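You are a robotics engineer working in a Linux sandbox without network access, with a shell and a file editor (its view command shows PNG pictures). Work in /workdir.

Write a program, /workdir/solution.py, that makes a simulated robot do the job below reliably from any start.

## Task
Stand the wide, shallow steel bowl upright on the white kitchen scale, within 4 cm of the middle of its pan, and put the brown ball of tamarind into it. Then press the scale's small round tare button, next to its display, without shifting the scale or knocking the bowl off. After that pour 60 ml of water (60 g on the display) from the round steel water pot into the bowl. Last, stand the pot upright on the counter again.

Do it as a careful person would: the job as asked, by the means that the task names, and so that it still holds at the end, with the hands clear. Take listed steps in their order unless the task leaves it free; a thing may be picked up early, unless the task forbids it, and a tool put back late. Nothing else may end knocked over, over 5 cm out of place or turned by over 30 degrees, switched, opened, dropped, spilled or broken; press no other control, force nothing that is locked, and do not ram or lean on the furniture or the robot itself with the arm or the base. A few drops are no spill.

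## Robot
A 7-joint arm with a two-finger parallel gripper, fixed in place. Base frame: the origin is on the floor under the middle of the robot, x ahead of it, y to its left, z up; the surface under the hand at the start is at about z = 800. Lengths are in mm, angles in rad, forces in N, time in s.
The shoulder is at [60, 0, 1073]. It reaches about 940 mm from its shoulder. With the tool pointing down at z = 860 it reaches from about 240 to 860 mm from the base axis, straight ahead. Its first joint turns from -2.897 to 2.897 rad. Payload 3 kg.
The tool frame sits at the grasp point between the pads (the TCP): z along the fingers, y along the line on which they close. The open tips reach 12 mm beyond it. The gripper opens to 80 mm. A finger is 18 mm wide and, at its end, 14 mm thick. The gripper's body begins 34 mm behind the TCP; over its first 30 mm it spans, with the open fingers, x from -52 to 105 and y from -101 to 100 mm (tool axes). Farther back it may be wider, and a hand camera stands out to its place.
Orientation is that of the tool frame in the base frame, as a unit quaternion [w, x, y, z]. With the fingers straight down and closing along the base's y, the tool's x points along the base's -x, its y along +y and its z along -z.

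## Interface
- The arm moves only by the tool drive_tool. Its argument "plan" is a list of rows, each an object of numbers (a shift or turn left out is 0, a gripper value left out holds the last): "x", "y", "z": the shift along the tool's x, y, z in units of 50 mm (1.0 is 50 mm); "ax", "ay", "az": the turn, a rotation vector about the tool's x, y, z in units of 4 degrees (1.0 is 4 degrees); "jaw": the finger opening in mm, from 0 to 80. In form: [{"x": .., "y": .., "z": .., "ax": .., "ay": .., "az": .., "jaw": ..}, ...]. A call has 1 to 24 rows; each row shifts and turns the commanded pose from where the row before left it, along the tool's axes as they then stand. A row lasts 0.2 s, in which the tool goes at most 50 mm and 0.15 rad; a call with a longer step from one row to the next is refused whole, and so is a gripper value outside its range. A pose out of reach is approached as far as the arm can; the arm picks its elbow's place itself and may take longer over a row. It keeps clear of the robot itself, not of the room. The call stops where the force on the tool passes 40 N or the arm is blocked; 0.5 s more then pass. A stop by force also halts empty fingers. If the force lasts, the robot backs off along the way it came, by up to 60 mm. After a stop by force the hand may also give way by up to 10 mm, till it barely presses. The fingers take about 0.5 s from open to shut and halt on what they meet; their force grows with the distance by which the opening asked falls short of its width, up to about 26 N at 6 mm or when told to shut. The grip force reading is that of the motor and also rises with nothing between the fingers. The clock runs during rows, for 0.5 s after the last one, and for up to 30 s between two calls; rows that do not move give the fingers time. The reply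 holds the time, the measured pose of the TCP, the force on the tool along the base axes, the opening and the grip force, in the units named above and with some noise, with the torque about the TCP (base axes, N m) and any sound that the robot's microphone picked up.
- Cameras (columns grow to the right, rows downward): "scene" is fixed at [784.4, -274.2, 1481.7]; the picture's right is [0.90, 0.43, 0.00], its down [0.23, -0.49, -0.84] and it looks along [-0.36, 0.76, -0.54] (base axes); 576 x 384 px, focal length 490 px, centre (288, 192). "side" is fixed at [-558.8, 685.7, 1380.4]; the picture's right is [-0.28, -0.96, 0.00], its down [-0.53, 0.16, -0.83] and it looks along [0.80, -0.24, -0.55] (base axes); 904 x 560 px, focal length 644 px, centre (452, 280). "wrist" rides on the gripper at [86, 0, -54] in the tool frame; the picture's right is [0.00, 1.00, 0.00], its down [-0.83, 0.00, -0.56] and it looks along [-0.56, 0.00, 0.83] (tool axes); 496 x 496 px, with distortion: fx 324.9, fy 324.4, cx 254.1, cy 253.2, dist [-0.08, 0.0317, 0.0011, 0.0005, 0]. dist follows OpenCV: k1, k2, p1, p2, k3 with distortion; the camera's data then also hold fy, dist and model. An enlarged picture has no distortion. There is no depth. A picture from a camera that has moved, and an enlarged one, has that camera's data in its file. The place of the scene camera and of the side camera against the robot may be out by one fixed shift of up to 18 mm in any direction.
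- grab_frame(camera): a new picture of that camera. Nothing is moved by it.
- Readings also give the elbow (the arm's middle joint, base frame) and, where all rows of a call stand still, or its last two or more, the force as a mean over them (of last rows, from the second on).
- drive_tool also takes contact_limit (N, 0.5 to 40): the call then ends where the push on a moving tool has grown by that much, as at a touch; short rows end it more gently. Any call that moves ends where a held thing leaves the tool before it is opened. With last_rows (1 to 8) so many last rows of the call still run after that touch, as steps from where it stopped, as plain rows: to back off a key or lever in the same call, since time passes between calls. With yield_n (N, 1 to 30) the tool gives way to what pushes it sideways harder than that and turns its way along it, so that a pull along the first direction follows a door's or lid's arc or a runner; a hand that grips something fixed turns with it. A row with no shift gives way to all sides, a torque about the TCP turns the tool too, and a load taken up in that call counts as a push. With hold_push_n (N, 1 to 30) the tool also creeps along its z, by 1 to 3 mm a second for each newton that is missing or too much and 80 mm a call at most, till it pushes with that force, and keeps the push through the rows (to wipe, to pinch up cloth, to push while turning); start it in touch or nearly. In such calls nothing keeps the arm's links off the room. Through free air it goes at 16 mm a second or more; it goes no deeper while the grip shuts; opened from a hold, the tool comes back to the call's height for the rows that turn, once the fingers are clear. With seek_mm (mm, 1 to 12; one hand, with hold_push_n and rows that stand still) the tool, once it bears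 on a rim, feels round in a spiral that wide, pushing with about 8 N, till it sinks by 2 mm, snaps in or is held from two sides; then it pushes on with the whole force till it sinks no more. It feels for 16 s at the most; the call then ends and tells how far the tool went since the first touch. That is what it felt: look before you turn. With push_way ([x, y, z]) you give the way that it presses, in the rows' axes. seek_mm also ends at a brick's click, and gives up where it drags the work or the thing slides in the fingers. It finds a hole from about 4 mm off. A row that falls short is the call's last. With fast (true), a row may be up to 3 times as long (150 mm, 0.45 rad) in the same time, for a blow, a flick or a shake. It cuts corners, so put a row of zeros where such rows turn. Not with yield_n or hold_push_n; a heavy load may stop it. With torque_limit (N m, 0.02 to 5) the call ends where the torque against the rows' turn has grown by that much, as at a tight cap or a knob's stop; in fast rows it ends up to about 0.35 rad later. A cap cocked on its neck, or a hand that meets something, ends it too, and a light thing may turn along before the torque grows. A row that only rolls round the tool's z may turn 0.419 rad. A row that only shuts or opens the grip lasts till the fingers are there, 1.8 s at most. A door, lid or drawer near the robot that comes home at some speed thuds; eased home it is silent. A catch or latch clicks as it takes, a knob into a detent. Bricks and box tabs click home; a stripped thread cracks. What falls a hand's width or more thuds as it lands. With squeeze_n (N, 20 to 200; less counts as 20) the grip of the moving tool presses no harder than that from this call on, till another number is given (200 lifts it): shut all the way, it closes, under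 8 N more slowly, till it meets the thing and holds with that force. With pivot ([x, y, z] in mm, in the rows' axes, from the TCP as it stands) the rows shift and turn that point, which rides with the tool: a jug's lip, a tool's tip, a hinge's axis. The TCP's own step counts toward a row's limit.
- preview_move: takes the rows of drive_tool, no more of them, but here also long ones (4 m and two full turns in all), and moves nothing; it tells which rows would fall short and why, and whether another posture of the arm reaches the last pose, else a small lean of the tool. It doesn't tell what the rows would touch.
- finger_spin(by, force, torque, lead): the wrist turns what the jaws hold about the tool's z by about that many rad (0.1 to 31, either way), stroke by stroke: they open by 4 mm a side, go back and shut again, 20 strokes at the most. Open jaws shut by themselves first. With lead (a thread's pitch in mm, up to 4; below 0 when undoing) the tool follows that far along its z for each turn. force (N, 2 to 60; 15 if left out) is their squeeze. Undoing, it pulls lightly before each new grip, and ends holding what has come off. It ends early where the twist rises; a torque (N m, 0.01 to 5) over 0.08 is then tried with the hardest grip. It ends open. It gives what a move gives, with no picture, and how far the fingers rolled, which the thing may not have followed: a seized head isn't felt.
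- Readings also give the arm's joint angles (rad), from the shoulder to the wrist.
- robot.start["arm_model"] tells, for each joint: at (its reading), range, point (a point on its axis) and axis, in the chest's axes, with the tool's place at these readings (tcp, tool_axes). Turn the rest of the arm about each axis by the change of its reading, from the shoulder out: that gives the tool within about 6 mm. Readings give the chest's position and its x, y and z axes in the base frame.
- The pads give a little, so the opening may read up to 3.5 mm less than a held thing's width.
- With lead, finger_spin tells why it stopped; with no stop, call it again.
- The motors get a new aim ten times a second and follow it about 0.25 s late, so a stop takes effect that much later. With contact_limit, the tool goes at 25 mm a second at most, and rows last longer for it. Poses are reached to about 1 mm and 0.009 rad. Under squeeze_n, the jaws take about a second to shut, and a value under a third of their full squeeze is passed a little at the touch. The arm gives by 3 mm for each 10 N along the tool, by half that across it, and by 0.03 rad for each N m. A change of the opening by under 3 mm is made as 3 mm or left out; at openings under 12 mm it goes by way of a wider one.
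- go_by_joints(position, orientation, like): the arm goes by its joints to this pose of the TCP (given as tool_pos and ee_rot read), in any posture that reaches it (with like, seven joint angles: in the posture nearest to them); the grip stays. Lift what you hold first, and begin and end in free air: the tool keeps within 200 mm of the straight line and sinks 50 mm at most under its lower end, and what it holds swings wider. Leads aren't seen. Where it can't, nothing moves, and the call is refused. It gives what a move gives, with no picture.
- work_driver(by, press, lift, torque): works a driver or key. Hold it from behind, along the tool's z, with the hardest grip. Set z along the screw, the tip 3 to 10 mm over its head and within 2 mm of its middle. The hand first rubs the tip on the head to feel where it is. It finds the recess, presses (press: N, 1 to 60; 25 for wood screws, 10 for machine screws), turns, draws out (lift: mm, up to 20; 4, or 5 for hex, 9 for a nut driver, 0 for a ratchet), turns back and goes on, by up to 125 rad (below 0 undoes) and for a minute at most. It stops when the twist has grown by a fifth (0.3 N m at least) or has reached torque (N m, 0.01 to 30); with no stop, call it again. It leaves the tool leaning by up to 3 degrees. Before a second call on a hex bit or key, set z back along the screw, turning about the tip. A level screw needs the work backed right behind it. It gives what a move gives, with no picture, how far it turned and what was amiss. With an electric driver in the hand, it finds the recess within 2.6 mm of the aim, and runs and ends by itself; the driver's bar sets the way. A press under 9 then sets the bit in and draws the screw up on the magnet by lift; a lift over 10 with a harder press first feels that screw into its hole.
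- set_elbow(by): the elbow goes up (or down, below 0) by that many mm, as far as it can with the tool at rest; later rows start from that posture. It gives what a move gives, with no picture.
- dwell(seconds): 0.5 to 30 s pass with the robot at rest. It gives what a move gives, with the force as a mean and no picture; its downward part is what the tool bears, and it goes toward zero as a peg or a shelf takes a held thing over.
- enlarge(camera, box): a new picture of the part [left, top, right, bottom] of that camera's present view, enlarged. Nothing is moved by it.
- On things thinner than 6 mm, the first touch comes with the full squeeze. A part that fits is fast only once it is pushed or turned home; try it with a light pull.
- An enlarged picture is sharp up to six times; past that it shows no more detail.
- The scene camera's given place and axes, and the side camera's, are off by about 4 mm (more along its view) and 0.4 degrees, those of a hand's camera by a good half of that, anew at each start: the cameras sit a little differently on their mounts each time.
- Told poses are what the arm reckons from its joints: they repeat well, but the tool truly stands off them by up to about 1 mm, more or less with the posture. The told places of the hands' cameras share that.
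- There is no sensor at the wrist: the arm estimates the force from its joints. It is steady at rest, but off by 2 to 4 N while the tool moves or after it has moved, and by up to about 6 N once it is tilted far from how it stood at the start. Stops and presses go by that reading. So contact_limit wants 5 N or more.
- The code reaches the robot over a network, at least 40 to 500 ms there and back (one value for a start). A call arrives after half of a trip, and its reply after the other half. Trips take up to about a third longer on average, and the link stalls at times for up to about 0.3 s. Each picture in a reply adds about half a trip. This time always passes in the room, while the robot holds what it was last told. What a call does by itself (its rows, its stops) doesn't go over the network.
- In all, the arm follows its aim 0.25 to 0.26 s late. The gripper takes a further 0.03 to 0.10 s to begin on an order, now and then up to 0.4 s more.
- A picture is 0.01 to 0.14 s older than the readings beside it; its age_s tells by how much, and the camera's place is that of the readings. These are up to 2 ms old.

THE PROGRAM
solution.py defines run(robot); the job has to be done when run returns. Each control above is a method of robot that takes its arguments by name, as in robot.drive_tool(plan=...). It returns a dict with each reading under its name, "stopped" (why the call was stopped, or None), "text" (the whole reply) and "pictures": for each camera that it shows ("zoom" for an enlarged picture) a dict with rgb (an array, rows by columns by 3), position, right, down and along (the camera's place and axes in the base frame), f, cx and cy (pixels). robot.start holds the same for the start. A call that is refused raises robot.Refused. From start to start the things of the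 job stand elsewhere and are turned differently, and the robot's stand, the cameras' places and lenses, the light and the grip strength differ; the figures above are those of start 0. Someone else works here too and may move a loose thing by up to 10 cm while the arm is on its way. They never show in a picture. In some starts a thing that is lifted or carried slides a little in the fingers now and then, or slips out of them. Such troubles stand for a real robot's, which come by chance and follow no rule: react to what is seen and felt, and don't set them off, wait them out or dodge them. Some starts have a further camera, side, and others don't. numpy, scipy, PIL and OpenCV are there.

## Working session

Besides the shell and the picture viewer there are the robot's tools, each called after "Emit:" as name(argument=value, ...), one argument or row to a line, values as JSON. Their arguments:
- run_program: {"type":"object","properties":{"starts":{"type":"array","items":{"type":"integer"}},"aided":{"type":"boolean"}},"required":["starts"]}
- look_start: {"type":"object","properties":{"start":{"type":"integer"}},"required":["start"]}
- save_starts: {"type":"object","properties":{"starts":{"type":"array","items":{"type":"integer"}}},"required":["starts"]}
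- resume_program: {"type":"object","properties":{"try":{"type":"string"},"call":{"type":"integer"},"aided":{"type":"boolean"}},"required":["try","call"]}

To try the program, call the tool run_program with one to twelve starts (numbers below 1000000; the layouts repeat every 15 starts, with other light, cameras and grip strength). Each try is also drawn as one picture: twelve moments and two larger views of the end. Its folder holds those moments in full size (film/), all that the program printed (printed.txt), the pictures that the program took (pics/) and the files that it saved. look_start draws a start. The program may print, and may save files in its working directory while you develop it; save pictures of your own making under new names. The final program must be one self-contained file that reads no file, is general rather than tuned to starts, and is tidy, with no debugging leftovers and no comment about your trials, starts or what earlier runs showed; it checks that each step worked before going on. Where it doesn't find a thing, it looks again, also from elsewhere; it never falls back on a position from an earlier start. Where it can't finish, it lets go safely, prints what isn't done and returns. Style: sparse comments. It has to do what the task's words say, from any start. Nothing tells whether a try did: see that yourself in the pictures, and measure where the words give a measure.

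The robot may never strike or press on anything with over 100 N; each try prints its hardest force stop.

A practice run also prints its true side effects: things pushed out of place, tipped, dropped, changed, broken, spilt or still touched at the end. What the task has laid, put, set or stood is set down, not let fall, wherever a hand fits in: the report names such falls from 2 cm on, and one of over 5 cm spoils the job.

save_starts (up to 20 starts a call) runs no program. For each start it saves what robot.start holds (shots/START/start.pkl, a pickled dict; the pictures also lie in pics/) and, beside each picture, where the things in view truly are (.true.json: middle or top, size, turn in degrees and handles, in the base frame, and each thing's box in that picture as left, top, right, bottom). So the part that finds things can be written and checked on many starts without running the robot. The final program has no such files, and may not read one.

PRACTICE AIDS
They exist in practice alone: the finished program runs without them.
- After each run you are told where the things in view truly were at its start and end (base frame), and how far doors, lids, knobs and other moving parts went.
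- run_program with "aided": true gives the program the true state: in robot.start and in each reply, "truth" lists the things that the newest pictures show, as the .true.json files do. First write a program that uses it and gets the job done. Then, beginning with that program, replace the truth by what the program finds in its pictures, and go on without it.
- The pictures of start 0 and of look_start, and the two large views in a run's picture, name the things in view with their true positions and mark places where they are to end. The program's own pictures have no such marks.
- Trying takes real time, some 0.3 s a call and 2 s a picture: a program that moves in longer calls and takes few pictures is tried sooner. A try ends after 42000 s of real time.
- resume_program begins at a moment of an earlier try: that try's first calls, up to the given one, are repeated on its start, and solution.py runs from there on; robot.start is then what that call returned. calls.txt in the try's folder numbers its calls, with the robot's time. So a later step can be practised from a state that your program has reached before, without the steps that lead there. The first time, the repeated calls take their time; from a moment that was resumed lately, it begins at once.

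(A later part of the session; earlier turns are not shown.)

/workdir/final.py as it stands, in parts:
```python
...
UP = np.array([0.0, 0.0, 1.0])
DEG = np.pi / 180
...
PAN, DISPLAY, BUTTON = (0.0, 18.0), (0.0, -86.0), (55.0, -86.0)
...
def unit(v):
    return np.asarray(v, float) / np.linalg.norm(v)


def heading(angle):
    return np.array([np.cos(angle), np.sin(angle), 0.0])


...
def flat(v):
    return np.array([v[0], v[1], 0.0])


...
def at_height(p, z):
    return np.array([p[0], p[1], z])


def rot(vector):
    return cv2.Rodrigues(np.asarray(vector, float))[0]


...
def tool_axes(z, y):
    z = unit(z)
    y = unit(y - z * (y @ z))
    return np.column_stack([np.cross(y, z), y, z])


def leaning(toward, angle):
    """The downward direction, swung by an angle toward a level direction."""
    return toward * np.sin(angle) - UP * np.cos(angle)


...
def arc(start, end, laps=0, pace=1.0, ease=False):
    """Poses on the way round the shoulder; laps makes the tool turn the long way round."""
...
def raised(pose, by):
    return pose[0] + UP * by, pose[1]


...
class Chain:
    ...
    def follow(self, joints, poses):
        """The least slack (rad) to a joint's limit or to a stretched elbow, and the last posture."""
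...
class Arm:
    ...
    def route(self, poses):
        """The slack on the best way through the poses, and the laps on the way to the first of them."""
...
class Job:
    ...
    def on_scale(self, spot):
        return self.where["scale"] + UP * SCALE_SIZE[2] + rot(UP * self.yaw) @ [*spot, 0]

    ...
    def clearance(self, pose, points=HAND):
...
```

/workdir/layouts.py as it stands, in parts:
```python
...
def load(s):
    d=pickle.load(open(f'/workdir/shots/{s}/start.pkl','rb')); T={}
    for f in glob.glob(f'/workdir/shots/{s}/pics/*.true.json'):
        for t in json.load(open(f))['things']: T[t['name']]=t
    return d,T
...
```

Emit:
run_program(
  starts=[4,5,6,7,8,9],
  aided=true,
)

```text
start 4: the program ran to its end; ended at 155 s after 109 calls; force stops 0; side effects: none; picture: runs/018_start4/film.png
truly, at the start (base frame, mm): steel small bowl middle [133.0, 599.0, 829.0], turned -67.0 degrees; kitchen scale pan top [338.0, 498.0, 818.0], turned -12.0 degrees; tamarind pulp middle [283.0, 742.0, 812.0], turned 61.0 degrees; kitchen scale tare button middle [370.0, 384.0, 819.0], slid to -0.0 (shut 0.0, open 2.0); steel water pot middle [476.0, 26.0, 854.0], turned -80.0 degrees; granite counter top [382.0, 523.0, 800.0], turned -45.0 degrees; kitchen scale middle [334.0, 480.0, 809.0], turned -12.0 degrees; garlic middle [600.0, 419.0, 816.0], turned -45.0 degrees
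truly, at the end (base frame, mm): steel small bowl middle [340.0, 504.0, 847.0], turned -83.0 degrees; kitchen scale pan top [338.0, 498.0, 818.0], turned -12.0 degrees; tamarind pulp middle [337.0, 508.0, 834.0], turned 49.0 degrees; kitchen scale tare button middle [370.0, 384.0, 819.0], slid to -0.0 (shut 0.0, open 2.0); steel water pot middle [473.0, 30.0, 854.0], turned -84.0 degrees; granite counter top [382.0, 523.0, 800.0], turned -45.0 degrees; kitchen scale middle [334.0, 480.0, 809.0], turned -12.0 degrees; garlic middle [600.0, 419.0, 816.0], turned -45.0 degrees
truly, parts that move: kitchen scale tare button slides from 0 (shut) to 2 (open) mm: -0 at the start, -0 to 1.6 on the way, -0 at the end; purifier switch turns from 0 (shut) to 30 (open) degrees: 0 at the start, 0 to 0 on the way, 0 at the end; big burner knob turns from 0 (shut) to 180 (open) degrees: 0 at the start, 0 to 0 on the way, 0 at the end; stove side top drawer slides from 0 (shut) to 368 (open) mm: 0 at the start, 0 to 0 on the way, 0 at the end

start 5: the program ran to its end; ended at 182 s after 112 calls; force stops 0; side effects: none; picture: runs/018_start5/film.png
truly, at the start (base frame, mm): steel small bowl middle [192.0, 607.0, 829.0], turned -155.0 degrees; kitchen scale pan top [388.0, 486.0, 818.0], turned -45.0 degrees; tamarind pulp middle [139.0, 850.0, 812.0], turned -162.0 degrees; kitchen scale tare button middle [354.0, 373.0, 819.0], slid to -0.0 (shut 0.0, open 2.0); steel water pot middle [643.0, 187.0, 854.0], turned 91.0 degrees; granite counter top [417.0, 559.0, 800.0], turned -45.0 degrees; kitchen scale middle [375.0, 473.0, 809.0], turned -45.0 degrees
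truly, at the end (base frame, mm): steel small bowl middle [388.0, 490.0, 847.0], turned -176.0 degrees; tamarind pulp middle [385.0, 493.0, 834.0], turned 171.0 degrees; kitchen scale tare button middle [354.0, 373.0, 819.0], slid to -0.0 (shut 0.0, open 2.0); steel water pot middle [643.0, 183.0, 854.0], turned 94.0 degrees; granite counter top [417.0, 559.0, 800.0], turned -45.0 degrees; kitchen scale middle [375.0, 473.0, 809.0], turned -45.0 degrees; garlic middle [637.0, 452.0, 816.0], turned -45.0 degrees; big burner knob middle [880.0, -39.0, 862.0], turned to 0.0 degrees (shut 0.0, open 180.0)
truly, parts that move: kitchen scale tare button slides from 0 (shut) to 2 (open) mm: -0 at the start, -0 to 1.6 on the way, -0 at the end; sink side top drawer slides from 0 (shut) to 368 (open) mm: 0 at the start, 0 to 0 on the way, 0 at the end; big burner knob turns from 0 (shut) to 180 (open) degrees: 0 at the start, 0 to 0 on the way, 0 at the end

start 6: the program ran to its end; ended at 165 s after 109 calls; force stops 0; side effects: tamarind ball broken; picture: runs/018_start6/film.png
truly, at the start (base frame, mm): steel small bowl middle [498.0, 411.0, 829.0], turned -153.0 degrees; kitchen scale pan top [585.0, 174.0, 818.0], turned -74.0 degrees; tamarind pulp middle [495.0, 557.0, 812.0], turned 165.0 degrees; kitchen scale tare button middle [501.0, 92.0, 819.0], slid to -0.0 (shut 0.0, open 2.0); steel water pot middle [504.0, -194.0, 854.0], turned -51.0 degrees; granite counter top [640.0, 150.0, 800.0], turned -90.0 degrees; kitchen scale middle [568.0, 169.0, 809.0], turned -74.0 degrees; garlic middle [720.0, -17.0, 816.0], turned -90.0 degrees
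truly, at the end (base frame, mm): steel small bowl middle [585.0, 174.0, 847.0], turned 175.0 degrees; kitchen scale pan top [585.0, 174.0, 818.0], turned -74.0 degrees; tamarind pulp middle [588.0, 174.0, 834.0], turned 137.0 degrees; kitchen scale tare button middle [501.0, 92.0, 819.0], slid to -0.0 (shut 0.0, open 2.0); steel water pot middle [500.0, -194.0, 854.0], turned -49.0 degrees; kitchen scale middle [568.0, 169.0, 809.0], turned -74.0 degrees; garlic middle [720.0, -17.0, 816.0], turned -90.0 degrees
truly, parts that move: kitchen scale tare button slides from 0 (shut) to 2 (open) mm: -0 at the start, -0 to 1.2 on the way, -0 at the end; sink side top drawer slides from 0 (shut) to 368 (open) mm: 0 at the start, 0 to 0 on the way, 0 at the end; sink side middle drawer slides from 0 (shut) to 368 (open) mm: 0 at the start, 0 to 0 on the way, 0 at the end; stove side top drawer slides from 0 (shut) to 368 (open) mm: 0 at the start, 0 to 0 on the way, 0 at the end; big burner knob turns from 0 (shut) to 180 (open) degrees: 0 at the start, 0 to 0 on the way, 0 at the end

start 7: the program ran to its end; ended at 193 s after 122 calls; force stops 0; side effects: none; picture: runs/018_start7/film.png
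truly, at the start (base frame, mm): steel small bowl middle [114.0, 443.0, 829.0], turned -127.0 degrees; kitchen scale pan top [333.0, 518.0, 818.0], turned 0.0 degrees; tamarind pulp middle [-4.0, 840.0, 812.0], turned 170.0 degrees; kitchen scale tare button middle [388.0, 414.0, 819.0], slid to -0.0 (shut 0.0, open 2.0); steel water pot middle [701.0, 322.0, 854.0], turned 17.0 degrees; granite counter top [350.0, 590.0, 800.0], turned 0.0 degrees; kitchen scale middle [333.0, 500.0, 809.0], turned 0.0 degrees
truly, at the end (base frame, mm): steel small bowl middle [329.0, 518.0, 847.0], turned -134.0 degrees; kitchen scale pan top [333.0, 518.0, 818.0], turned 0.0 degrees; tamarind pulp middle [333.0, 516.0, 834.0], turned 134.0 degrees; kitchen scale tare button middle [388.0, 414.0, 819.0], slid to -0.0 (shut 0.0, open 2.0); steel water pot middle [697.0, 322.0, 854.0], turned 10.0 degrees; granite counter top [350.0, 590.0, 800.0], turned 0.0 degrees; kitchen scale middle [333.0, 500.0, 809.0], turned 0.0 degrees
truly, parts that move: kitchen scale tare button slides from 0 (shut) to 2 (open) mm: -0 at the start, -0 to 1.6 on the way, -0 at the end; sink side top drawer slides from 0 (shut) to 368 (open) mm: 0 at the start, 0 to 0 on the way, 0 at the end; sink side middle drawer slides from 0 (shut) to 368 (open) mm: 0 at the start, 0 to 0 on the way, 0 at the end; purifier switch turns from 0 (shut) to 30 (open) degrees: 0 at the start, 0 to 0 on the way, 0 at the end; stove side top drawer slides from 0 (shut) to 368 (open) mm: 0 at the start, 0 to 0 on the way, 0 at the end

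start 8: the program ran to its end; ended at 75 s after 57 calls; force stops 0; side effects: none; picture: runs/018_start8/film.png
truly, at the start (base frame, mm): steel small bowl middle [491.0, -162.0, 829.0], turned 38.0 degrees; kitchen scale pan top [401.0, -358.0, 818.0], turned -118.0 degrees; tamarind pulp middle [681.0, -176.0, 812.0], turned -168.0 degrees; kitchen scale tare button middle [283.0, -357.0, 819.0], slid to -0.0 (shut 0.0, open 2.0); steel water pot middle [158.0, -260.0, 854.0], turned 137.0 degrees; granite counter top [453.0, -382.0, 800.0], turned -135.0 degrees; kitchen scale middle [385.0, -349.0, 809.0], turned -118.0 degrees; garlic middle [384.0, -596.0, 816.0], turned -135.0 degrees
truly, at the end (base frame, mm): steel small bowl middle [403.0, -357.0, 847.0], turned 15.0 degrees; kitchen scale pan top [401.0, -358.0, 818.0], turned -118.0 degrees; tamarind pulp middle [403.0, -355.0, 834.0], turned 161.0 degrees; kitchen scale tare button middle [283.0, -357.0, 819.0], slid to -0.0 (shut 0.0, open 2.0); steel water pot middle [158.0, -260.0, 854.0], turned 137.0 degrees; granite counter top [453.0, -382.0, 800.0], turned -135.0 degrees; kitchen scale middle [385.0, -349.0, 809.0], turned -118.0 degrees; garlic middle [384.0, -596.0, 816.0], turned -135.0 degrees; sink side top drawer middle [439.0, -220.0, 614.0], slid to 0.0 (shut 0.0, open 368.0)
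truly, parts that move: kitchen scale tare button slides from 0 (shut) to 2 (open) mm: -0 at the start, -0 to -0 on the way, -0 at the end; sink side top drawer slides from 0 (shut) to 368 (open) mm: 0 at the start, 0 to 0 on the way, 0 at the end; sink side middle drawer slides from 0 (shut) to 368 (open) mm: 0 at the start, 0 to 0 on the way, 0 at the end; purifier switch turns from 0 (shut) to 30 (open) degrees: 0 at the start, 0 to 0 on the way, 0 at the end
Not done: tare the scale; pour the water and stand the pot back. Reason: the hand cannot get at the tare button.

start 9: the program ran to its end; ended at 170 s after 108 calls; force stops 0; side effects: none; picture: runs/018_start9/film.png
truly, at the start (base frame, mm): steel small bowl middle [134.0, 637.0, 829.0], turned 146.0 degrees; kitchen scale pan top [364.0, 545.0, 818.0], turned -64.0 degrees; tamarind pulp middle [90.0, 760.0, 812.0], turned 84.0 degrees; kitchen scale tare button middle [294.0, 450.0, 819.0], slid to -0.0 (shut 0.0, open 2.0); steel water pot middle [525.0, 291.0, 854.0], turned -42.0 degrees; granite counter top [417.0, 559.0, 800.0], turned -45.0 degrees; kitchen scale middle [348.0, 538.0, 809.0], turned -64.0 degrees
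truly, at the end (base frame, mm): steel small bowl middle [353.0, 542.0, 847.0], turned 137.0 degrees; tamarind pulp middle [361.0, 542.0, 834.0], turned 58.0 degrees; kitchen scale tare button middle [294.0, 450.0, 819.0], slid to -0.0 (shut 0.0, open 2.0); steel water pot middle [526.0, 283.0, 854.0], turned -42.0 degrees; granite counter top [417.0, 559.0, 800.0], turned -45.0 degrees; kitchen scale middle [348.0, 538.0, 809.0], turned -64.0 degrees; garlic middle [593.0, 496.0, 816.0], turned -45.0 degrees
truly, parts that move: kitchen scale tare button slides from 0 (shut) to 2 (open) mm: -0 at the start, -0 to 1.3 on the way, -0 at the end
```

```bash
cd /workdir; awk '/NEXT 1/{f=1} f{print} /NEXT 2/{exit}' runs/018_start6/log.txt | cut -c1-260 | sed 's/ q \[[^]]*\]//' 
```

```text
  41.8 NEXT 1
  45.8   #32 drive 12 [493.1 553.4 956.2] gap 70.1 0.0 F [1.6, 0.2, 2.3] 
  45.8 spot tamarind p019_wrist True [495.4 554.4 800. ] err [ 0.4 -2.6]
  48.7   #34 drive 9 [496.4 554.  956.3] gap 70.1 0.1 F [0.9, 0.5, 0.6] 
  48.7 spot tamarind p020_wrist True [495.7 555.7 800. ] err [ 0.7 -1.3]
  50.4   #36 drive 3 [495.4 556.5 866.8] gap 70.1 0.0 F [-0.4, -0.4, 1.1] 
  50.4 spot tamarind p021_wrist True [496.6 553.9 800. ] err [ 1.6 -3.1]
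  53.4   #38 drive 6 [495.6 556.  815.8] gap 70.1 0.1 F [0.3, 1.1, 1.2] 
  54.8   #39 drive 1 [495.7 555.8 816. ] gap 72.8 0.1 F [0.4, 1.0, 1.7] 
  55.9   #40 drive 1 [495.7 555.8 816. ] gap 51.1 0.0 F [0.2, 0.8, 1.6] 
  57.3   #41 drive 1 [495.7 555.8 816. ] gap 53.9 0.1 F [0.4, 1.1, 1.5] 
  58.4   #42 drive 1 [495.7 555.8 816. ] gap 48.0 0.1 F [0.4, 0.8, 1.5] 
  59.8   #43 drive 1 [495.7 555.8 816. ] gap 51.1 0.1 F [0.3, 1.0, 1.6] 
  60.7   #44 drive 1 [495.7 555.8 816. ] gap 45.9 0.0 F [0.4, 1.1, 1.7] 
  62.1   #45 drive 1 [495.7 555.8 816. ] gap 49.0 0.1 F [0.4, 1.0, 1.6] 
  63.2   #46 drive 1 [495.7 555.8 816. ] gap 44.0 0.0 F [0.5, 1.1, 1.6] 
  64.1   #47 drive 1 [495.7 555.8 816. ] gap 47.1 0.1 F [0.4, 1.2, 1.5] 
  65.2   #48 drive 1 [496.  555.8 816.6] gap 40.9 2.8 F [0.8, 1.0, 1.9] STOP stopped in row 1: the held thing left the tool; the commanded pose is now the measured one
  66.1   #49 drive 1 [495.7 555.6 816.1] gap 44.6 0.0 F [0.9, 1.2, 1.7] 
  68.0   #50 drive 1 [495.8 555.6 816.2] gap 40.6 0.0 F [0.8, 1.3, 1.5] 
  69.4   #51 drive 1 [495.8 555.7 816.1] gap 43.4 0.0 F [0.8, 1.3, 1.7] 
  70.4   #52 drive 1 [495.8 555.6 816.1] gap 38.4 12.9 F [1.0, 1.4, 1.7] 
  70.4 pinch 44.5 43.85207504083944
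  71.0   #53 drive 7 [495.9 556.  818.3] gap 35.6 25.3 F [0.4, 1.3, 0.7] STOP stopped in row 1: the held thing left the tool; the commanded pose is now the measured one
  73.1   #54 drive 7 [495.8 555.6 910.8] gap 35.6 25.4 F [1.4, -0.7, 0.1] 
  78.6   #55 drive 24 [592.4 198.7 917.1] gap 35.6 25.8 F [1.3, 0.0, 0.9] 
  80.3   #56 drive 5 [590.  173.5 916.7] gap 35.6 25.4 F [1.4, 0.9, 0.2] 
  80.3     rim p022_wrist 60.0 0.38 [579.  168.2 857. ]
  80.3     rim p022_wrist 60.0 0.46 [591.1 177.4 875. ]
  80.3 spot bowl p022_wrist True [591.1 177.4 818. ] err [6.1 3.4]
  80.3 inhand tamarind [ 1.7 -0.7  3.7] {'centre': [589.0, 175.0, 913.0], 'yaw': 137.0, 'tilt': 22, 'foot_top_z': [886.0, 939.0]}
  84.1   #58 drive 7 [589.4 172.9 847. ] gap 35.6 25.5 F [1.5, -0.4, 0.3] 
  85.1   #59 drive 1 [589.3 172.8 847. ] gap 46.5 0.0 F [1.2, -0.1, 0.7] 
  87.0   #60 drive 6 [588.9 172.1 917. ] gap 46.5 0.1 F [1.2, 0.1, -0.7] 
  88.1   #61 drive 2 [589.5 171.8 950.4] gap 46.5 0.0 F [1.3, 0.7, 0.9] 
  91.5   #62 drive 13 [ 509.5  150.8 1029.1] gap 79.7 0.0 F [2.3, 0.3, 1.3] 
  91.5     fit_scale p023_wrist 0.81 [566.7 168.9 818. ] 287.0
  91.5 spot scale p023_wrist True [566.7 168.9 800. ] err [-1.3 -0.1]
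  91.5     rim p023_wrist 60.0 0.64 [598.9 177.1 857. ]
  91.5     rim p023_wrist 60.0 0.68 [591.2 172.6 875. ]
  91.5 spot bowl p023_wrist True [591.2 172.6 818. ] err [ 6.2 -1.4]
  91.5     read p024_zoom [180.0, 0.94, -0.94]
  91.5 shows_tamarind True
  91.5 NEXT 2
```

```bash
cd /workdir && for s in 4 5 7 8 9; do echo == $s; grep -E "pinch|NEXT|STOP|inhand" runs/018_start$s/log.txt | sed 's/ q \[[^]]*\]//; s/the force on the tool changed by as much as was asked.*got/touch/; s/.centre.*.yaw/yaw/; s/, .foot_top.*//' | cut -c1-150 | grep -v "inhand pot" ; done
```

```text
== 4
  13.7 NEXT 0
  27.5 inhand bowl [ -5.8 -51.   26.1] {yaw': -82.0, 'tilt': 0
  32.0   #25 drive 21 [295.7 536.7 865. ] gap 2.7 27.0 F [-1.2, 0.3, 2.9] STOP stopped in row 9: touch
  37.5 NEXT 1
  63.4 pinch 47.4 44.14137173080302
  69.4 inhand tamarind [-1.2  0.1  4.7] {yaw': 50.0, 'tilt': 22
  79.2 NEXT 2
  90.3   #69 drive 20 [365.2 385.8 833. ] gap 0.0 13.5 F [-0.5, -1.6, 4.3] STOP stopped in row 18: touch heard: click
  94.8 NEXT 3
 151.1   #105 drive 20 [449.4  53.9 900.5] gap 2.9 27.6 F [-1.0, -0.3, -0.3] STOP stopped in row 8: touch
== 5
  14.7 NEXT 0
  35.2 inhand bowl [ -1.  -50.2  25.2] {yaw': -176.0, 'tilt': 1
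  40.7   #31 drive 21 [348.  523.6 864.1] gap 5.8 27.6 F [-1.2, -0.8, 2.7] STOP stopped in row 11: touch
  46.2 NEXT 1
  78.3 pinch 49.0 47.33043478260869
  88.5 inhand tamarind [ 0.6 -3.3  9.8] {yaw': 162.0, 'tilt': 49
 103.4 NEXT 2
 116.0   #74 drive 21 [353.2 376.5 832.6] gap 0.0 21.6 F [-1.2, 0.8, 2.4] STOP stopped in row 21: touch heard: click
 120.8 NEXT 3
 178.0   #108 drive 21 [610.8 177.7 901.5] gap 2.9 28.1 F [0.0, -0.7, -3.1] STOP stopped in row 9: touch
== 7
  19.0 NEXT 0
  39.4 inhand bowl [ -4.1 -48.2  24.6] {yaw': -134.0, 'tilt': 0
  44.8   #33 drive 20 [278.3 527.5 864.2] gap 2.8 29.2 F [0.2, -0.5, -0.7] STOP stopped in row 10: touch
  50.6 NEXT 1
  82.9 pinch 44.1 41.79137513181273
  93.5 inhand tamarind [-0.4  1.7  5.4] {yaw': 135.0, 'tilt': 32
 107.1 NEXT 2
 119.8   #78 drive 21 [387.6 412.3 832.8] gap 0.0 22.7 F [0.2, 0.2, 1.9] STOP stopped in row 21: touch heard: click
 124.6 NEXT 3
 188.8   #118 drive 20 [677.  295.5 901.9] gap 2.8 29.0 F [-0.3, -0.2, -4.7] STOP stopped in row 8: touch
== 8
  15.0 NEXT 0
  27.3 inhand bowl [ 1.1 52.3 24.9] {yaw': 15.0, 'tilt': 0
  31.9   #25 drive 20 [ 349.5 -371.9  863.8] gap 2.8 34.0 F [-1.1, -0.4, 1.4] STOP stopped in row 9: touch
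  37.9 NEXT 1
  56.3 pinch 41.7 42.27582182913673
  64.6 inhand tamarind [0.4 1.9 4.1] {yaw': 161.0, 'tilt': 22
  73.9 NEXT 2
== 9
  21.1 NEXT 0
  36.7 inhand bowl [10.5 51.4 26. ] {yaw': 138.0, 'tilt': 1
  42.2   #27 drive 20 [370.7 490.4 865.4] gap 2.9 39.1 F [-0.2, 0.2, -0.6] STOP stopped in row 10: touch
  47.7 NEXT 1
  73.9 pinch 43.1 41.12481800020548
  82.6 inhand tamarind [-5.1  0.7  5. ] {yaw': 58.0, 'tilt': 25
  92.3 NEXT 2
 105.1   #70 drive 20 [295.1 448.1 832.8] gap 0.0 30.9 F [0.0, -0.1, 3.4] STOP stopped in row 20: touch heard: click
 109.9 NEXT 3
 165.3   #104 drive 21 [492.8 291.6 900.2] gap 2.9 39.9 F [1.9, 0.2, -1.5] STOP stopped in row 10: touch
```

```bash
cd /workdir && cat > pinchlog.py <<'E'
import sys,re,glob
for pat in sys.argv[1:]:
  for d in sorted(glob.glob(f'/workdir/runs/{pat}')):
    on=False; out=[]; full=''; t0=0
    for l in open(d+'/log.txt'):
        m=re.search(r'drive (\d+) \[.*?\] gap (\S+) (\S+)',l)
        if m and not full and float(m.group(2))<10 and float(m.group(3))>10: full=m.group(3)
        if 'NEXT' in l: on=l.split()[-1]=='1'; out+=['\n   ']*on
        t=float(l.split()[0]) if re.match(r'\s*\d+\.\d ',l) else t0
        if on and m and float(m.group(2))<60:
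            a=re.search(r'ask (\S+)',l)
            out.append(('' if m.group(1)=='1' else 'm')+(f'{a.group(1)}>' if a else '')+f"{m.group(2)}:{m.group(3)}"+('!' if 'left' in l else '')+(f'({t-t0:.1f}s)' if m.group(1)=='1' and t-t0>1.6 else ''))
        if on and 'pinch' in l: out.append('['+' '.join(x[:4] for x in l.split()[2:])+']')
        t0=t
    print(d.split('/')[-1],'full',full,' '.join(out))
E
python3 pinchlog.py '014_*' '015_*' '018_*'
```

```text
014_start0 full 26.3 
    49.9:0.2 47.0:0.1 44.1:0.2 41.5:1.2 40.0:8.1(1.6s) [43.2 42.4] m39.7:7.7 m39.7:7.8 m39.7:7.8 44.7:0.1 m44.7:0.0 44.7:0.1 
   
015_start1 full 42.6 
    m55.0:0.1 m53.3:0.0 m53.0:0.1 m51.6:0.1 m49.9:0.7 m49.2:2.1 m47.8:6.1! [50.0 50.8] m47.8:5.4 m47.8:5.9 m47.8:5.3 m47.8:6.0 53.8:0.0 m53.8:0.1 53.8:0.1
015_start10 full 27.0 
    m41.4:4.5 [36.0 43.2] m41.4:4.8 m39.8:0.1! 45.8:0.0 m45.8:0.0 
    m52.6:0.0 m52.2:0.0 m50.2:0.3 m48.9:0.2 m47.9:0.2 m47.4:1.2 m46.5:2.9 m45.4:10.6 [48.0 49.8] m45.8:6.2 m45.8:6.3 45.8:6.0 m45.8:6.7 52.8:0.0 m52.8:0.1 52.8:0.1
015_start2 full 31.9 
    m48.6:0.1 m48.0:0.1 m46.4:0.1 m45.5:0.1 m44.4:0.1 m42.7:0.2 m42.0:1.9 m41.4:4.0 [44.0 42.5] m40.0:0.2! 46.2:0.1 m46.2:0.0 m46.2:0.0 
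    m49.1:0.0 m48.0:0.0 m47.1:0.0 m46.0:0.1 m45.1:0.1 m43.3:0.1 m42.5:0.5 m37.4:19.1! [44.4 50.5] m40.7:0.1 46.6:0.0 m46.6:0.1 
    m47.7:0.1 m46.9:0.2 m45.3:0.0 m44.4:0.1 m42.7:0.0 m41.8:0.0 m40.7:0.1 m35.9:20.9! [42.7 49.7] m39.2:0.0 45.1:0.0 m45.1:0.1 
    m46.0:0.1 m45.1:0.0 m44.0:0.3 m42.9:0.1 m42.0:0.2 m40.0:0.0 m39.2:0.8 m35.2:20.7 [41.5 48.4] m38.3:0.2 44.2:0.1 m44.2:0.2 
    m46.0:0.1 m45.1:0.1 m42.9:0.2 m42.0:0.1 m40.7:0.2 m39.6:0.1 m38.7:0.0 m37.6:0.3 m36.7:2.8 m36.3:4.2 [40.8 37.1] m36.3:4.3 m36.3:4.8 m36.3:4.4 39.4:0.0 m39.4:0.1 39.4:0.1
015_start3 full 40.7 
    m48.0:0.1 m47.0:0.0 m46.0:0.0 m45.0:0.1 m43.9:0.1 m42.9:0.2 m41.6:0.8 m40.4:3.3 [43.4 41.6] m39.6:0.1! 45.6:0.0 m45.6:0.1 m45.6:0.0 
    m50.6:0.0 m48.9:0.2 m48.1:0.0 m46.4:0.5 m45.1:0.1 m44.1:0.1 m42.8:0.2 m41.8:0.2 m40.9:1.8 m40.1:5.0 [45.2 41.8] m40.1:5.3 m40.1:5.0 m40.1:5.0 m40.1:4.8 44.1:0.0 m44.1:0.0 44.1:0.1
018_start4 full 27.2 
    53.5:0.0 56.7:0.1 51.7:0.1 54.6:0.1 48.7:0.2 51.7:0.1 46.6:0.6 49.8:0.1 44.7:1.1(1.7s) 47.7:0.0 43.0:3.7 46.2:0.1 42.6:5.8 [47.4 44.1] m42.6:6.1 m42.6:6.2 m42.6:5.9 46.6:0.0 m46.6:0.0 m46.6:0.0
018_start5 full 27.7 
    54.8:0.1 58.0:0.0 52.8:0.1 56.0:0.2 51.0:0.1 53.9:0.0 48.1:0.3 51.0:0.1 47.0:2.5 50.2:0.0 46.1:5.9 [49.0 47.3] m46.1:6.1 m45.8:4.8 m45.8:5.2 m45.5:3.6 49.3:0.1 m49.3:0.0 m49.3:0.1
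018_start6 full 36.0 
    51.1:0.0 53.9:0.1 48.0:0.1 51.1:0.1 45.9:0.0 49.0:0.1 44.0:0.0 47.1:0.1 40.9:2.8! 44.6:0.0 40.6:0.0(1.9s) 43.4:0.0 38.4:12.9 [44.5 43.8] m35.6:25.3! m35.6:25.4 m35.6:25.8 m35.6:25.4 m35.6:25.5 46.5:0.0 m46.5:0.1 m46.5:0.0
018_start7 full 29.4 
    50.0:0.1 52.8:0.1 48.0:0.0 51.2:0.0 46.0:0.1 48.8:0.1 44.0:0.1 47.2:0.1 42.0:2.9 44.8:0.1 41.6:4.6 44.4:0.0 41.2:5.4 [44.1 41.7] m41.2:5.1 m41.2:5.9 m41.2:4.8 m41.2:5.1 44.4:0.7 m44.0:0.0 m44.0:0.0
018_start8 full 34.2 
    48.0:0.0 51.0:0.1 46.0:0.1 49.0:0.0 43.2:1.3 46.2:0.0 42.0:3.0 45.2:0.1 41.6:4.9 [41.7 42.2] m41.6:4.8 m41.6:4.8 41.6:4.8 m41.6:4.7 44.4:0.0 m44.4:0.0 m44.4:0.1
018_start9 full 40.4 
    49.5:0.0 52.6:0.1 46.6:0.1 49.5:0.0 44.7:0.0 47.5:0.0 42.7:0.0 45.5:0.1 41.1:2.7 44.2:0.2 40.5:4.6 43.6:0.0 40.3:6.3 [43.1 41.1] m40.3:6.7 m39.8:5.5 39.8:5.2 m39.8:5.2 43.8:0.1 m43.8:0.0 m43.8:0.1
```

```bash
cd /workdir && cat > exp_pinch.py <<'E'
def run(robot):
    f=open("log.txt","a")
    def show(tag,r): print(tag, r["time"], r["finger_gap"], r["finger_force"], r["ft_force"], (r["stopped"] or "")[:50], file=f, flush=True); return r
    r=robot.start
    ask=44.0
    while ask>38:
        r=show(f"ask {ask}", robot.drive_tool(plan=[{"jaw":ask}]))
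        r=show("   dwell", robot.dwell(seconds=0.5))
        r=show("   dwell", robot.dwell(seconds=0.5))
        if r["finger_force"]>8: break
        ask-=0.5
        r=show("   open", robot.drive_tool(plan=[{"jaw":ask+4}]))
E
cp exp_pinch.py solution.py
```

```text
(no output)
```

Emit:
resume_program(
  try="018_start6",
  call=47,
)

```text
start 6: the program ran to its end; ended at 102 s after 27 calls; force stops 0; side effects: tamarind ball is still touched; picture: runs/019_start6/film.png
truly, at the start (base frame, mm): steel small bowl middle [498.0, 411.0, 829.0], turned -153.0 degrees; kitchen scale pan top [585.0, 174.0, 818.0], turned -74.0 degrees; tamarind pulp middle [495.0, 557.0, 812.0], turned 165.0 degrees; kitchen scale tare button middle [501.0, 92.0, 819.0], slid to -0.0 (shut 0.0, open 2.0); steel water pot middle [504.0, -194.0, 854.0], turned -51.0 degrees; granite counter top [640.0, 150.0, 800.0], turned -90.0 degrees; kitchen scale middle [568.0, 169.0, 809.0], turned -74.0 degrees; garlic middle [720.0, -17.0, 816.0], turned -90.0 degrees
truly, at the end (base frame, mm): steel small bowl middle [585.0, 174.0, 847.0], turned 175.0 degrees; kitchen scale pan top [585.0, 174.0, 818.0], turned -74.0 degrees; tamarind pulp middle [495.0, 556.0, 812.0], turned 165.0 degrees; kitchen scale tare button middle [501.0, 92.0, 819.0], slid to -0.0 (shut 0.0, open 2.0); steel water pot middle [504.0, -194.0, 854.0], turned -51.0 degrees; granite counter top [640.0, 150.0, 800.0], turned -90.0 degrees; kitchen scale middle [568.0, 169.0, 809.0], turned -74.0 degrees; sink side top drawer middle [516.0, 255.0, 614.0], slid to 0.0 (shut 0.0, open 368.0)
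truly, parts that move: kitchen scale tare button slides from 0 (shut) to 2 (open) mm: -0 at the start, -0 to -0 on the way, -0 at the end; sink side top drawer slides from 0 (shut) to 368 (open) mm: 0 at the start, 0 to 0 on the way, 0 at the end; sink side middle drawer slides from 0 (shut) to 368 (open) mm: 0 at the start, 0 to 0 on the way, 0 at the end
```

```bash
cd /workdir && cat runs/019*/log.txt
```

```text
ask 44.0 65.0 44.0 0.0 [0.4, 1.1, 1.6] 
   dwell 66.2 44.0 0.0 [0.3, 1.1, 1.5] 
   dwell 67.4 44.0 0.1 [0.5, 1.1, 1.6] 
   open 68.7 47.1 0.0 [0.3, 0.9, 1.7] 
ask 43.5 70.1 43.1 0.1 [0.4, 1.0, 1.4] 
   dwell 71.3 43.1 0.7 [0.4, 1.0, 1.6] 
   dwell 72.5 43.1 0.0 [0.4, 0.8, 1.6] 
   open 73.9 47.1 0.2 [0.5, 1.2, 1.4] 
ask 43.0 79.5 43.4 0.1 [0.4, 1.1, 1.7] 
   dwell 80.7 43.4 1.1 [0.4, 1.2, 1.5] 
   dwell 81.9 43.4 0.2 [0.5, 1.1, 1.7] 
   open 83.3 46.2 0.0 [0.4, 1.1, 1.6] 
ask 42.5 84.2 42.8 1.4 [0.4, 1.0, 1.6] 
   dwell 85.4 42.8 1.8 [0.3, 1.1, 1.6] 
   dwell 86.5 42.8 1.2 [0.4, 1.2, 1.5] 
   open 87.9 45.6 0.0 [0.3, 1.1, 1.6] 
ask 42.0 89.0 42.5 2.2 [0.4, 1.0, 1.3] 
   dwell 90.2 42.5 2.3 [0.2, 1.1, 1.7] 
   dwell 91.3 42.5 2.0 [0.3, 0.9, 1.6] 
   open 92.7 45.3 0.0 [0.4, 1.2, 1.6] 
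ask 41.5 93.6 42.2 2.9 [0.4, 1.0, 1.5] 
   dwell 94.8 42.2 3.0 [0.5, 1.1, 1.6] 
   dwell 96.0 42.2 3.0 [0.4, 1.0, 1.5] 
   open 97.4 45.3 0.0 [0.5, 1.0, 1.6] 
ask 41.0 99.1 38.1 24.3 [0.5, 1.1, 1.7] stopped in row 1: the held thing left the tool; th
   dwell 100.3 38.1 23.5 [0.3, 1.3, 1.7] 
   dwell 101.5 38.1 24.2 [0.3, 1.2, 1.8] 
```

```bash
cd /workdir; cat > exp_pinch.py <<'E'
def run(robot):
    f=open("log.txt","a")
    def show(tag,r): print(tag, r["time"], r["finger_gap"], r["finger_force"], r["ft_force"], (r["stopped"] or "")[:50], file=f, flush=True); return r
    show("ask 40", robot.drive_tool(plan=[{"jaw":40.5}], squeeze_n=20))
    for _ in range(3): show("   dwell", robot.dwell(seconds=0.5))
    show("lift", robot.drive_tool(plan=[{"z":-0.2}]*5))
    show("lift", robot.drive_tool(plan=[{"z":-0.2}]*5))
    show("   dwell", robot.dwell(seconds=20))
    show("lower", robot.drive_tool(plan=[{"z":0.2}]*9))
    show("open", robot.drive_tool(plan=[{"jaw":50}]))
    show("lift", robot.drive_tool(plan=[{"z":-0.2}]*5))
E
cp exp_pinch.py solution.py
```

```text
(no output)
```

Emit:
resume_program(
  try="018_start6",
  call=47,
)

```text
start 6: the program ran to its end; ended at 98 s after 10 calls; force stops 0; side effects: none; picture: runs/020_start6/film.png
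truly, at the start (base frame, mm): steel small bowl middle [498.0, 411.0, 829.0], turned -153.0 degrees; kitchen scale pan top [585.0, 174.0, 818.0], turned -74.0 degrees; tamarind pulp middle [495.0, 557.0, 812.0], turned 165.0 degrees; kitchen scale tare button middle [501.0, 92.0, 819.0], slid to -0.0 (shut 0.0, open 2.0); steel water pot middle [504.0, -194.0, 854.0], turned -51.0 degrees; granite counter top [640.0, 150.0, 800.0], turned -90.0 degrees; kitchen scale middle [568.0, 169.0, 809.0], turned -74.0 degrees; garlic middle [720.0, -17.0, 816.0], turned -90.0 degrees
truly, at the end (base frame, mm): steel small bowl middle [585.0, 174.0, 847.0], turned 175.0 degrees; kitchen scale pan top [585.0, 174.0, 818.0], turned -74.0 degrees; tamarind pulp middle [494.0, 556.0, 812.0], turned 171.0 degrees; kitchen scale tare button middle [501.0, 92.0, 819.0], slid to -0.0 (shut 0.0, open 2.0); steel water pot middle [504.0, -194.0, 854.0], turned -51.0 degrees; kitchen scale middle [568.0, 169.0, 809.0], turned -74.0 degrees; sink side top drawer middle [516.0, 255.0, 614.0], slid to 0.0 (shut 0.0, open 368.0)
truly, parts that move: kitchen scale tare button slides from 0 (shut) to 2 (open) mm: -0 at the start, -0 to -0 on the way, -0 at the end; sink side top drawer slides from 0 (shut) to 368 (open) mm: 0 at the start, 0 to 0 on the way, 0 at the end
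```

```bash
cd /workdir && cat runs/020*/log.txt
```

```text
ask 40 65.2 40.9 13.2 [0.4, 1.2, 1.6] 
   dwell 66.4 40.9 2.1 [0.1, 1.5, 1.4] 
   dwell 67.6 40.6 1.6 [-0.1, 1.5, 1.4] 
   dwell 68.7 40.6 1.9 [0.0, 1.4, 1.7] 
lift 70.4 40.6 1.2 [0.8, 0.8, 0.9] 
lift 72.1 40.6 1.5 [0.9, 0.5, -1.2] 
   dwell 92.8 40.6 2.1 [1.0, 0.5, -1.2] 
lower 95.3 40.6 1.6 [0.2, 1.2, 0.5] 
open 96.4 49.6 0.0 [0.1, 1.1, 1.0] 
lift 98.1 49.6 0.1 [-0.7, -0.2, 0.1] 
```

```bash
cd /workdir && sed -i 's/"jaw":40.5/"jaw":0/' exp_pinch.py && cp exp_pinch.py solution.py; awk '/NEXT 1/{f=1} f{print} /pinch/{exit}' runs/015_start2/log.txt | grep drive | cut -c1-70 | head -8
```

```text
  44.0   #31 drive 7 [297.8 713.8 960.8] gap 69.5 0.0 F [0.2, -0.1, 0.
  46.6   #33 drive 7 [301.2 714.6 960.6] gap 69.5 0.0 F [0.7, 0.3, 0.4
  48.4   #35 drive 3 [300.4 716.9 871. ] gap 69.5 0.0 F [1.1, -0.6, 1.
  51.5   #37 drive 6 [301.6 715.2 821.9] gap 69.5 0.1 F [1.7, -0.2, -0
  52.9   #38 drive 2 [301.1 715.8 821.2] gap 48.6 0.1 F [1.6, -0.4, -0
  54.3   #39 drive 2 [301.2 715.8 821.3] gap 48.0 0.1 F [1.5, -0.5, -0
  55.6   #40 drive 2 [301.2 715.8 821.3] gap 46.4 0.1 F [1.7, -0.4, -0
  56.8   #41 drive 2 [301.2 715.8 821.3] gap 45.5 0.1 F [1.6, -0.4, -0
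```

Emit:
resume_program(
  try="018_start6",
  call=47,
)

```text
start 6: the program ran to its end; ended at 98 s after 10 calls; force stops 0; side effects: none; picture: runs/021_start6/film.png
truly, at the start (base frame, mm): steel small bowl middle [498.0, 411.0, 829.0], turned -153.0 degrees; kitchen scale pan top [585.0, 174.0, 818.0], turned -74.0 degrees; tamarind pulp middle [495.0, 557.0, 812.0], turned 165.0 degrees; kitchen scale tare button middle [501.0, 92.0, 819.0], slid to -0.0 (shut 0.0, open 2.0); steel water pot middle [504.0, -194.0, 854.0], turned -51.0 degrees; granite counter top [640.0, 150.0, 800.0], turned -90.0 degrees; kitchen scale middle [568.0, 169.0, 809.0], turned -74.0 degrees; garlic middle [720.0, -17.0, 816.0], turned -90.0 degrees
truly, at the end (base frame, mm): steel small bowl middle [585.0, 174.0, 847.0], turned 175.0 degrees; kitchen scale pan top [585.0, 174.0, 818.0], turned -74.0 degrees; tamarind pulp middle [495.0, 556.0, 812.0], turned 166.0 degrees; kitchen scale tare button middle [501.0, 92.0, 819.0], slid to -0.0 (shut 0.0, open 2.0); steel water pot middle [504.0, -194.0, 854.0], turned -51.0 degrees; kitchen scale middle [568.0, 169.0, 809.0], turned -74.0 degrees; sink side top drawer middle [516.0, 255.0, 614.0], slid to 0.0 (shut 0.0, open 368.0)
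truly, parts that move: kitchen scale tare button slides from 0 (shut) to 2 (open) mm: -0 at the start, -0 to -0 on the way, -0 at the end; sink side top drawer slides from 0 (shut) to 368 (open) mm: 0 at the start, 0 to 0 on the way, 0 at the end
```

```bash
cd /workdir && cat runs/021*/log.txt
```

```text
ask 40 65.2 40.0 19.6 [0.5, 1.3, 1.7] 
   dwell 66.4 40.0 19.1 [0.3, 1.0, 1.4] 
   dwell 67.6 40.0 18.7 [0.3, 1.1, 1.4] 
   dwell 68.7 40.0 19.0 [0.4, 1.0, 1.7] 
lift 70.4 40.0 18.2 [0.7, 0.6, 0.3] 
lift 72.1 40.0 18.6 [0.8, 0.5, -1.6] 
   dwell 92.8 39.7 19.2 [0.8, 0.4, -1.3] 
lower 95.3 39.7 19.1 [0.2, 1.2, 0.3] 
open 96.4 49.9 0.2 [0.0, 1.1, 0.9] 
lift 98.1 49.9 0.1 [-0.7, -0.4, 0.4] 
```

Emit:
resume_program(
  try="015_start2",
  call=37,
)

```text
start 2: the program ran to its end; ended at 88 s after 10 calls; force stops 0; side effects: none; picture: runs/022_start2/film.png
truly, at the start (base frame, mm): steel small bowl middle [140.0, 637.0, 829.0], turned 25.0 degrees; kitchen scale pan top [314.0, 526.0, 818.0], turned -45.0 degrees; tamarind pulp middle [302.0, 717.0, 812.0], turned 140.0 degrees; kitchen scale tare button middle [279.0, 414.0, 819.0], slid to -0.0 (shut 0.0, open 2.0); steel water pot middle [487.0, 390.0, 854.0], turned -9.0 degrees; granite counter top [382.0, 594.0, 800.0], turned -45.0 degrees; kitchen scale middle [301.0, 513.0, 809.0], turned -45.0 degrees; garlic middle [563.0, 492.0, 816.0], turned -45.0 degrees
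truly, at the end (base frame, mm): steel small bowl middle [314.0, 524.0, 847.0], turned 1.0 degrees; kitchen scale pan top [314.0, 526.0, 818.0], turned -45.0 degrees; tamarind pulp middle [287.0, 728.0, 812.0], turned 132.0 degrees; kitchen scale tare button middle [279.0, 414.0, 819.0], slid to -0.0 (shut 0.0, open 2.0); steel water pot middle [487.0, 390.0, 854.0], turned -9.0 degrees; kitchen scale middle [301.0, 513.0, 809.0], turned -45.0 degrees; sink side top drawer middle [220.0, 580.0, 614.0], slid to 0.0 (shut 0.0, open 368.0); garlic middle [563.0, 492.0, 816.0], turned -45.0 degrees; steel tumbler middle [616.0, 1026.0, 868.0], turned 46.0 degrees; tumbler basket middle [615.0, 1025.0, 855.0], turned -45.0 degrees
truly, parts that move: kitchen scale tare button slides from 0 (shut) to 2 (open) mm: -0 at the start, -0 to -0 on the way, -0 at the end; sink side top drawer slides from 0 (shut) to 368 (open) mm: 0 at the start, 0 to 0 on the way, 0 at the end; sink side middle drawer slides from 0 (shut) to 368 (open) mm: 0 at the start, 0 to 0 on the way, 0 at the end
```

```bash
cd /workdir && cat runs/022*/log.txt
```

```text
ask 40 53.5 37.8 17.1 [1.0, -2.2, 4.1] 
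   dwell 54.7 32.6 17.3 [0.4, -1.4, 9.5] 
   dwell 56.0 32.3 16.3 [0.6, -1.4, 9.6] 
   dwell 57.2 31.9 17.7 [0.6, -0.9, 8.9] 
lift 59.0 22.0 18.1 [-0.4, 0.3, -0.3] 
lift 60.8 22.0 18.0 [1.0, -0.5, -0.2] 
   dwell 81.5 22.0 18.6 [0.9, -0.1, 0.5] 
lower 84.1 22.0 18.1 [-3.2, -5.6, 20.7] 
open 85.8 49.9 0.0 [-0.1, 0.9, 2.5] 
lift 87.5 49.9 0.2 [1.1, 0.8, -1.3] 
```

```bash
cd /workdir; tail -8 runs/018_start8/log.txt | cut -c1-200; cat layouts.py | head -30; python3 - <<'E'
import pickle,numpy as np
s=pickle.load(open('/workdir/shots/8/start.pkl','rb'))
print(np.round(s['arm_model']['range'],2).tolist())
E
```

```text
  73.9     fit_scale p022_wrist 0.77 [ 385.7 -350.   818. ] 241.0
  73.9 spot scale p022_wrist True [ 385.7 -350.   800. ] err [ 0.7 -1. ]
  73.9     rim p022_wrist 60.0 0.66 [ 406.1 -363.2  857. ]
  73.9     rim p022_wrist 60.0 0.8 [ 401.4 -357.1  875. ]
  73.9 spot bowl p022_wrist True [ 401.4 -357.1  818. ] err [-1.6 -0.1]
  73.9     read p023_zoom [180.0, 0.81, -0.19]
  73.9 shows_tamarind True
  73.9 NEXT 2
import pickle, json, glob, numpy as np
def load(s):
    d=pickle.load(open(f'/workdir/shots/{s}/start.pkl','rb')); T={}
    for f in glob.glob(f'/workdir/shots/{s}/pics/*.true.json'):
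        for t in json.load(open(f))['things']: T[t['name']]=t
    return d,T
def cframe(T):
    c=T['granite counter']; a=np.radians(c['yaw']); R=np.array([[np.cos(a),-np.sin(a),0],[np.sin(a),np.cos(a),0],[0,0,1]]); return np.array(c['top']),R
if __name__=='__main__':
  for s in range(15):
    d,T=load(s); o,R=cframe(T); f=lambda p: np.round(R.T@(np.array(p)-o))[:2].astype(int)
    rr=lambda n: int(np.hypot(T[n]['centre'][0]-60,T[n]['centre'][1]))
    sc=T['kitchen scale']; rad=np.degrees(np.arctan2(sc['centre'][1],sc['centre'][0]-60))
    print(s,'shoulder',f([60,0,0]),'bowl',f(T['steel small bowl']['centre']),rr('steel small bowl'),'tam',f(T['tamarind pulp']['centre']),rr('tamarind pulp'),'scale',f(sc['centre']),rr('kitchen scale'),sc['yaw']-T['granite counter']['yaw'],'vs radial',round(sc['yaw']+90-rad),'pot',f(T['steel water pot']['centre']),rr('steel water pot'),'garlic',f(T['garlic']['centre']) if 'garlic' in T else '', 'tcp',f(d['tool_pos']))
[[-2.86, 2.86], [-1.73, 1.73], [-2.86, 2.86], [0.1, 3.04], [-2.86, 2.86], [-0.58, 3.12], [-3.65, 2.08]]
```

```bash
cd /workdir && grep drive runs/018_start8/log.txt | tail -2 | cut -c1-150; cat > t.py <<'E'
from final import *
from layouts import load
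np.set_printoptions(precision=2,suppress=True,linewidth=200)
class R: pass
d,T=load(8); r=R(); r.start=d
j=Job(r); j.where={'scale':np.array([385.7,-350,800]),'bowl':np.array([401.4,-357.1,818]),'pot':np.array([158.,-260,800])}; j.yaw=241*DEG
ahead=heading(j.yaw+np.pi/2); pose=at_height(j.where['scale']-ahead*60,1030),tool_axes(-UP,np.cross(UP,ahead))
s,q=j.arm.chain.follow(j.arm.joints,arc(j.arm.pose,pose)); print(s,q); j.arm.joints,j.arm.pose=q,pose
button=j.on_scale(BUTTON)+UP*3; away=unit(flat(button-j.where['bowl']))
for lean in (13,8,18):
  for turn in (0,20,-20,40,-40):
    out=rot(UP*turn*DEG)@away; axes=tool_axes(leaning(-out,lean*DEG),np.cross(out,UP)); touch=button-out*3-axes[:,2]*12,axes
    P=[raised(touch,110),raised(touch,9),touch]
    print(lean,turn,round(min(j.clearance(p) for p in P),1),np.round(j.arm.route(P),2))
E
python3 t.py
```

```text
  71.8   #54 drive 2 [ 399.  -356.6  950.4] gap 44.4 0.1 F [-0.2, 1.3, -0.1] q [ 0.1  0.  -0.9  2.4  0.   0.7  0.5] 
  73.9   #55 drive 7 [ 333.7 -320.5 1030.4] gap 80.0 0.1 F [1.4, -0.2, -0.5] q [ 0.  -0.5 -0.9  2.5 -0.4  1.  -0. ] 
0.5126350402700202 [-0.09 -0.45 -0.74  2.52 -0.36  0.99 -0.08]
13 0 3.6 [0.31 0.  ]
13 20 -13.4 [0.36 0.  ]
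13 -20 -17.3 [0.27 0.  ]
13 40 2.5 [0.41 0.  ]
13 -40 -10.3 [0.25 0.  ]
8 0 4.6 [0.34 0.  ]
8 20 -9.8 [0.37 0.  ]
8 -20 -12.5 [0.31 0.  ]
8 40 -1.2 [0.41 0.  ]
8 -40 -5.6 [0.3 0. ]
18 0 3.0 [0.29 0.  ]
18 20 -16.2 [0.36 0.  ]
18 -20 -21.2 [0.23 0.  ]
18 40 2.5 [0.4 0. ]
18 -40 -14.2 [0.2 0. ]
```

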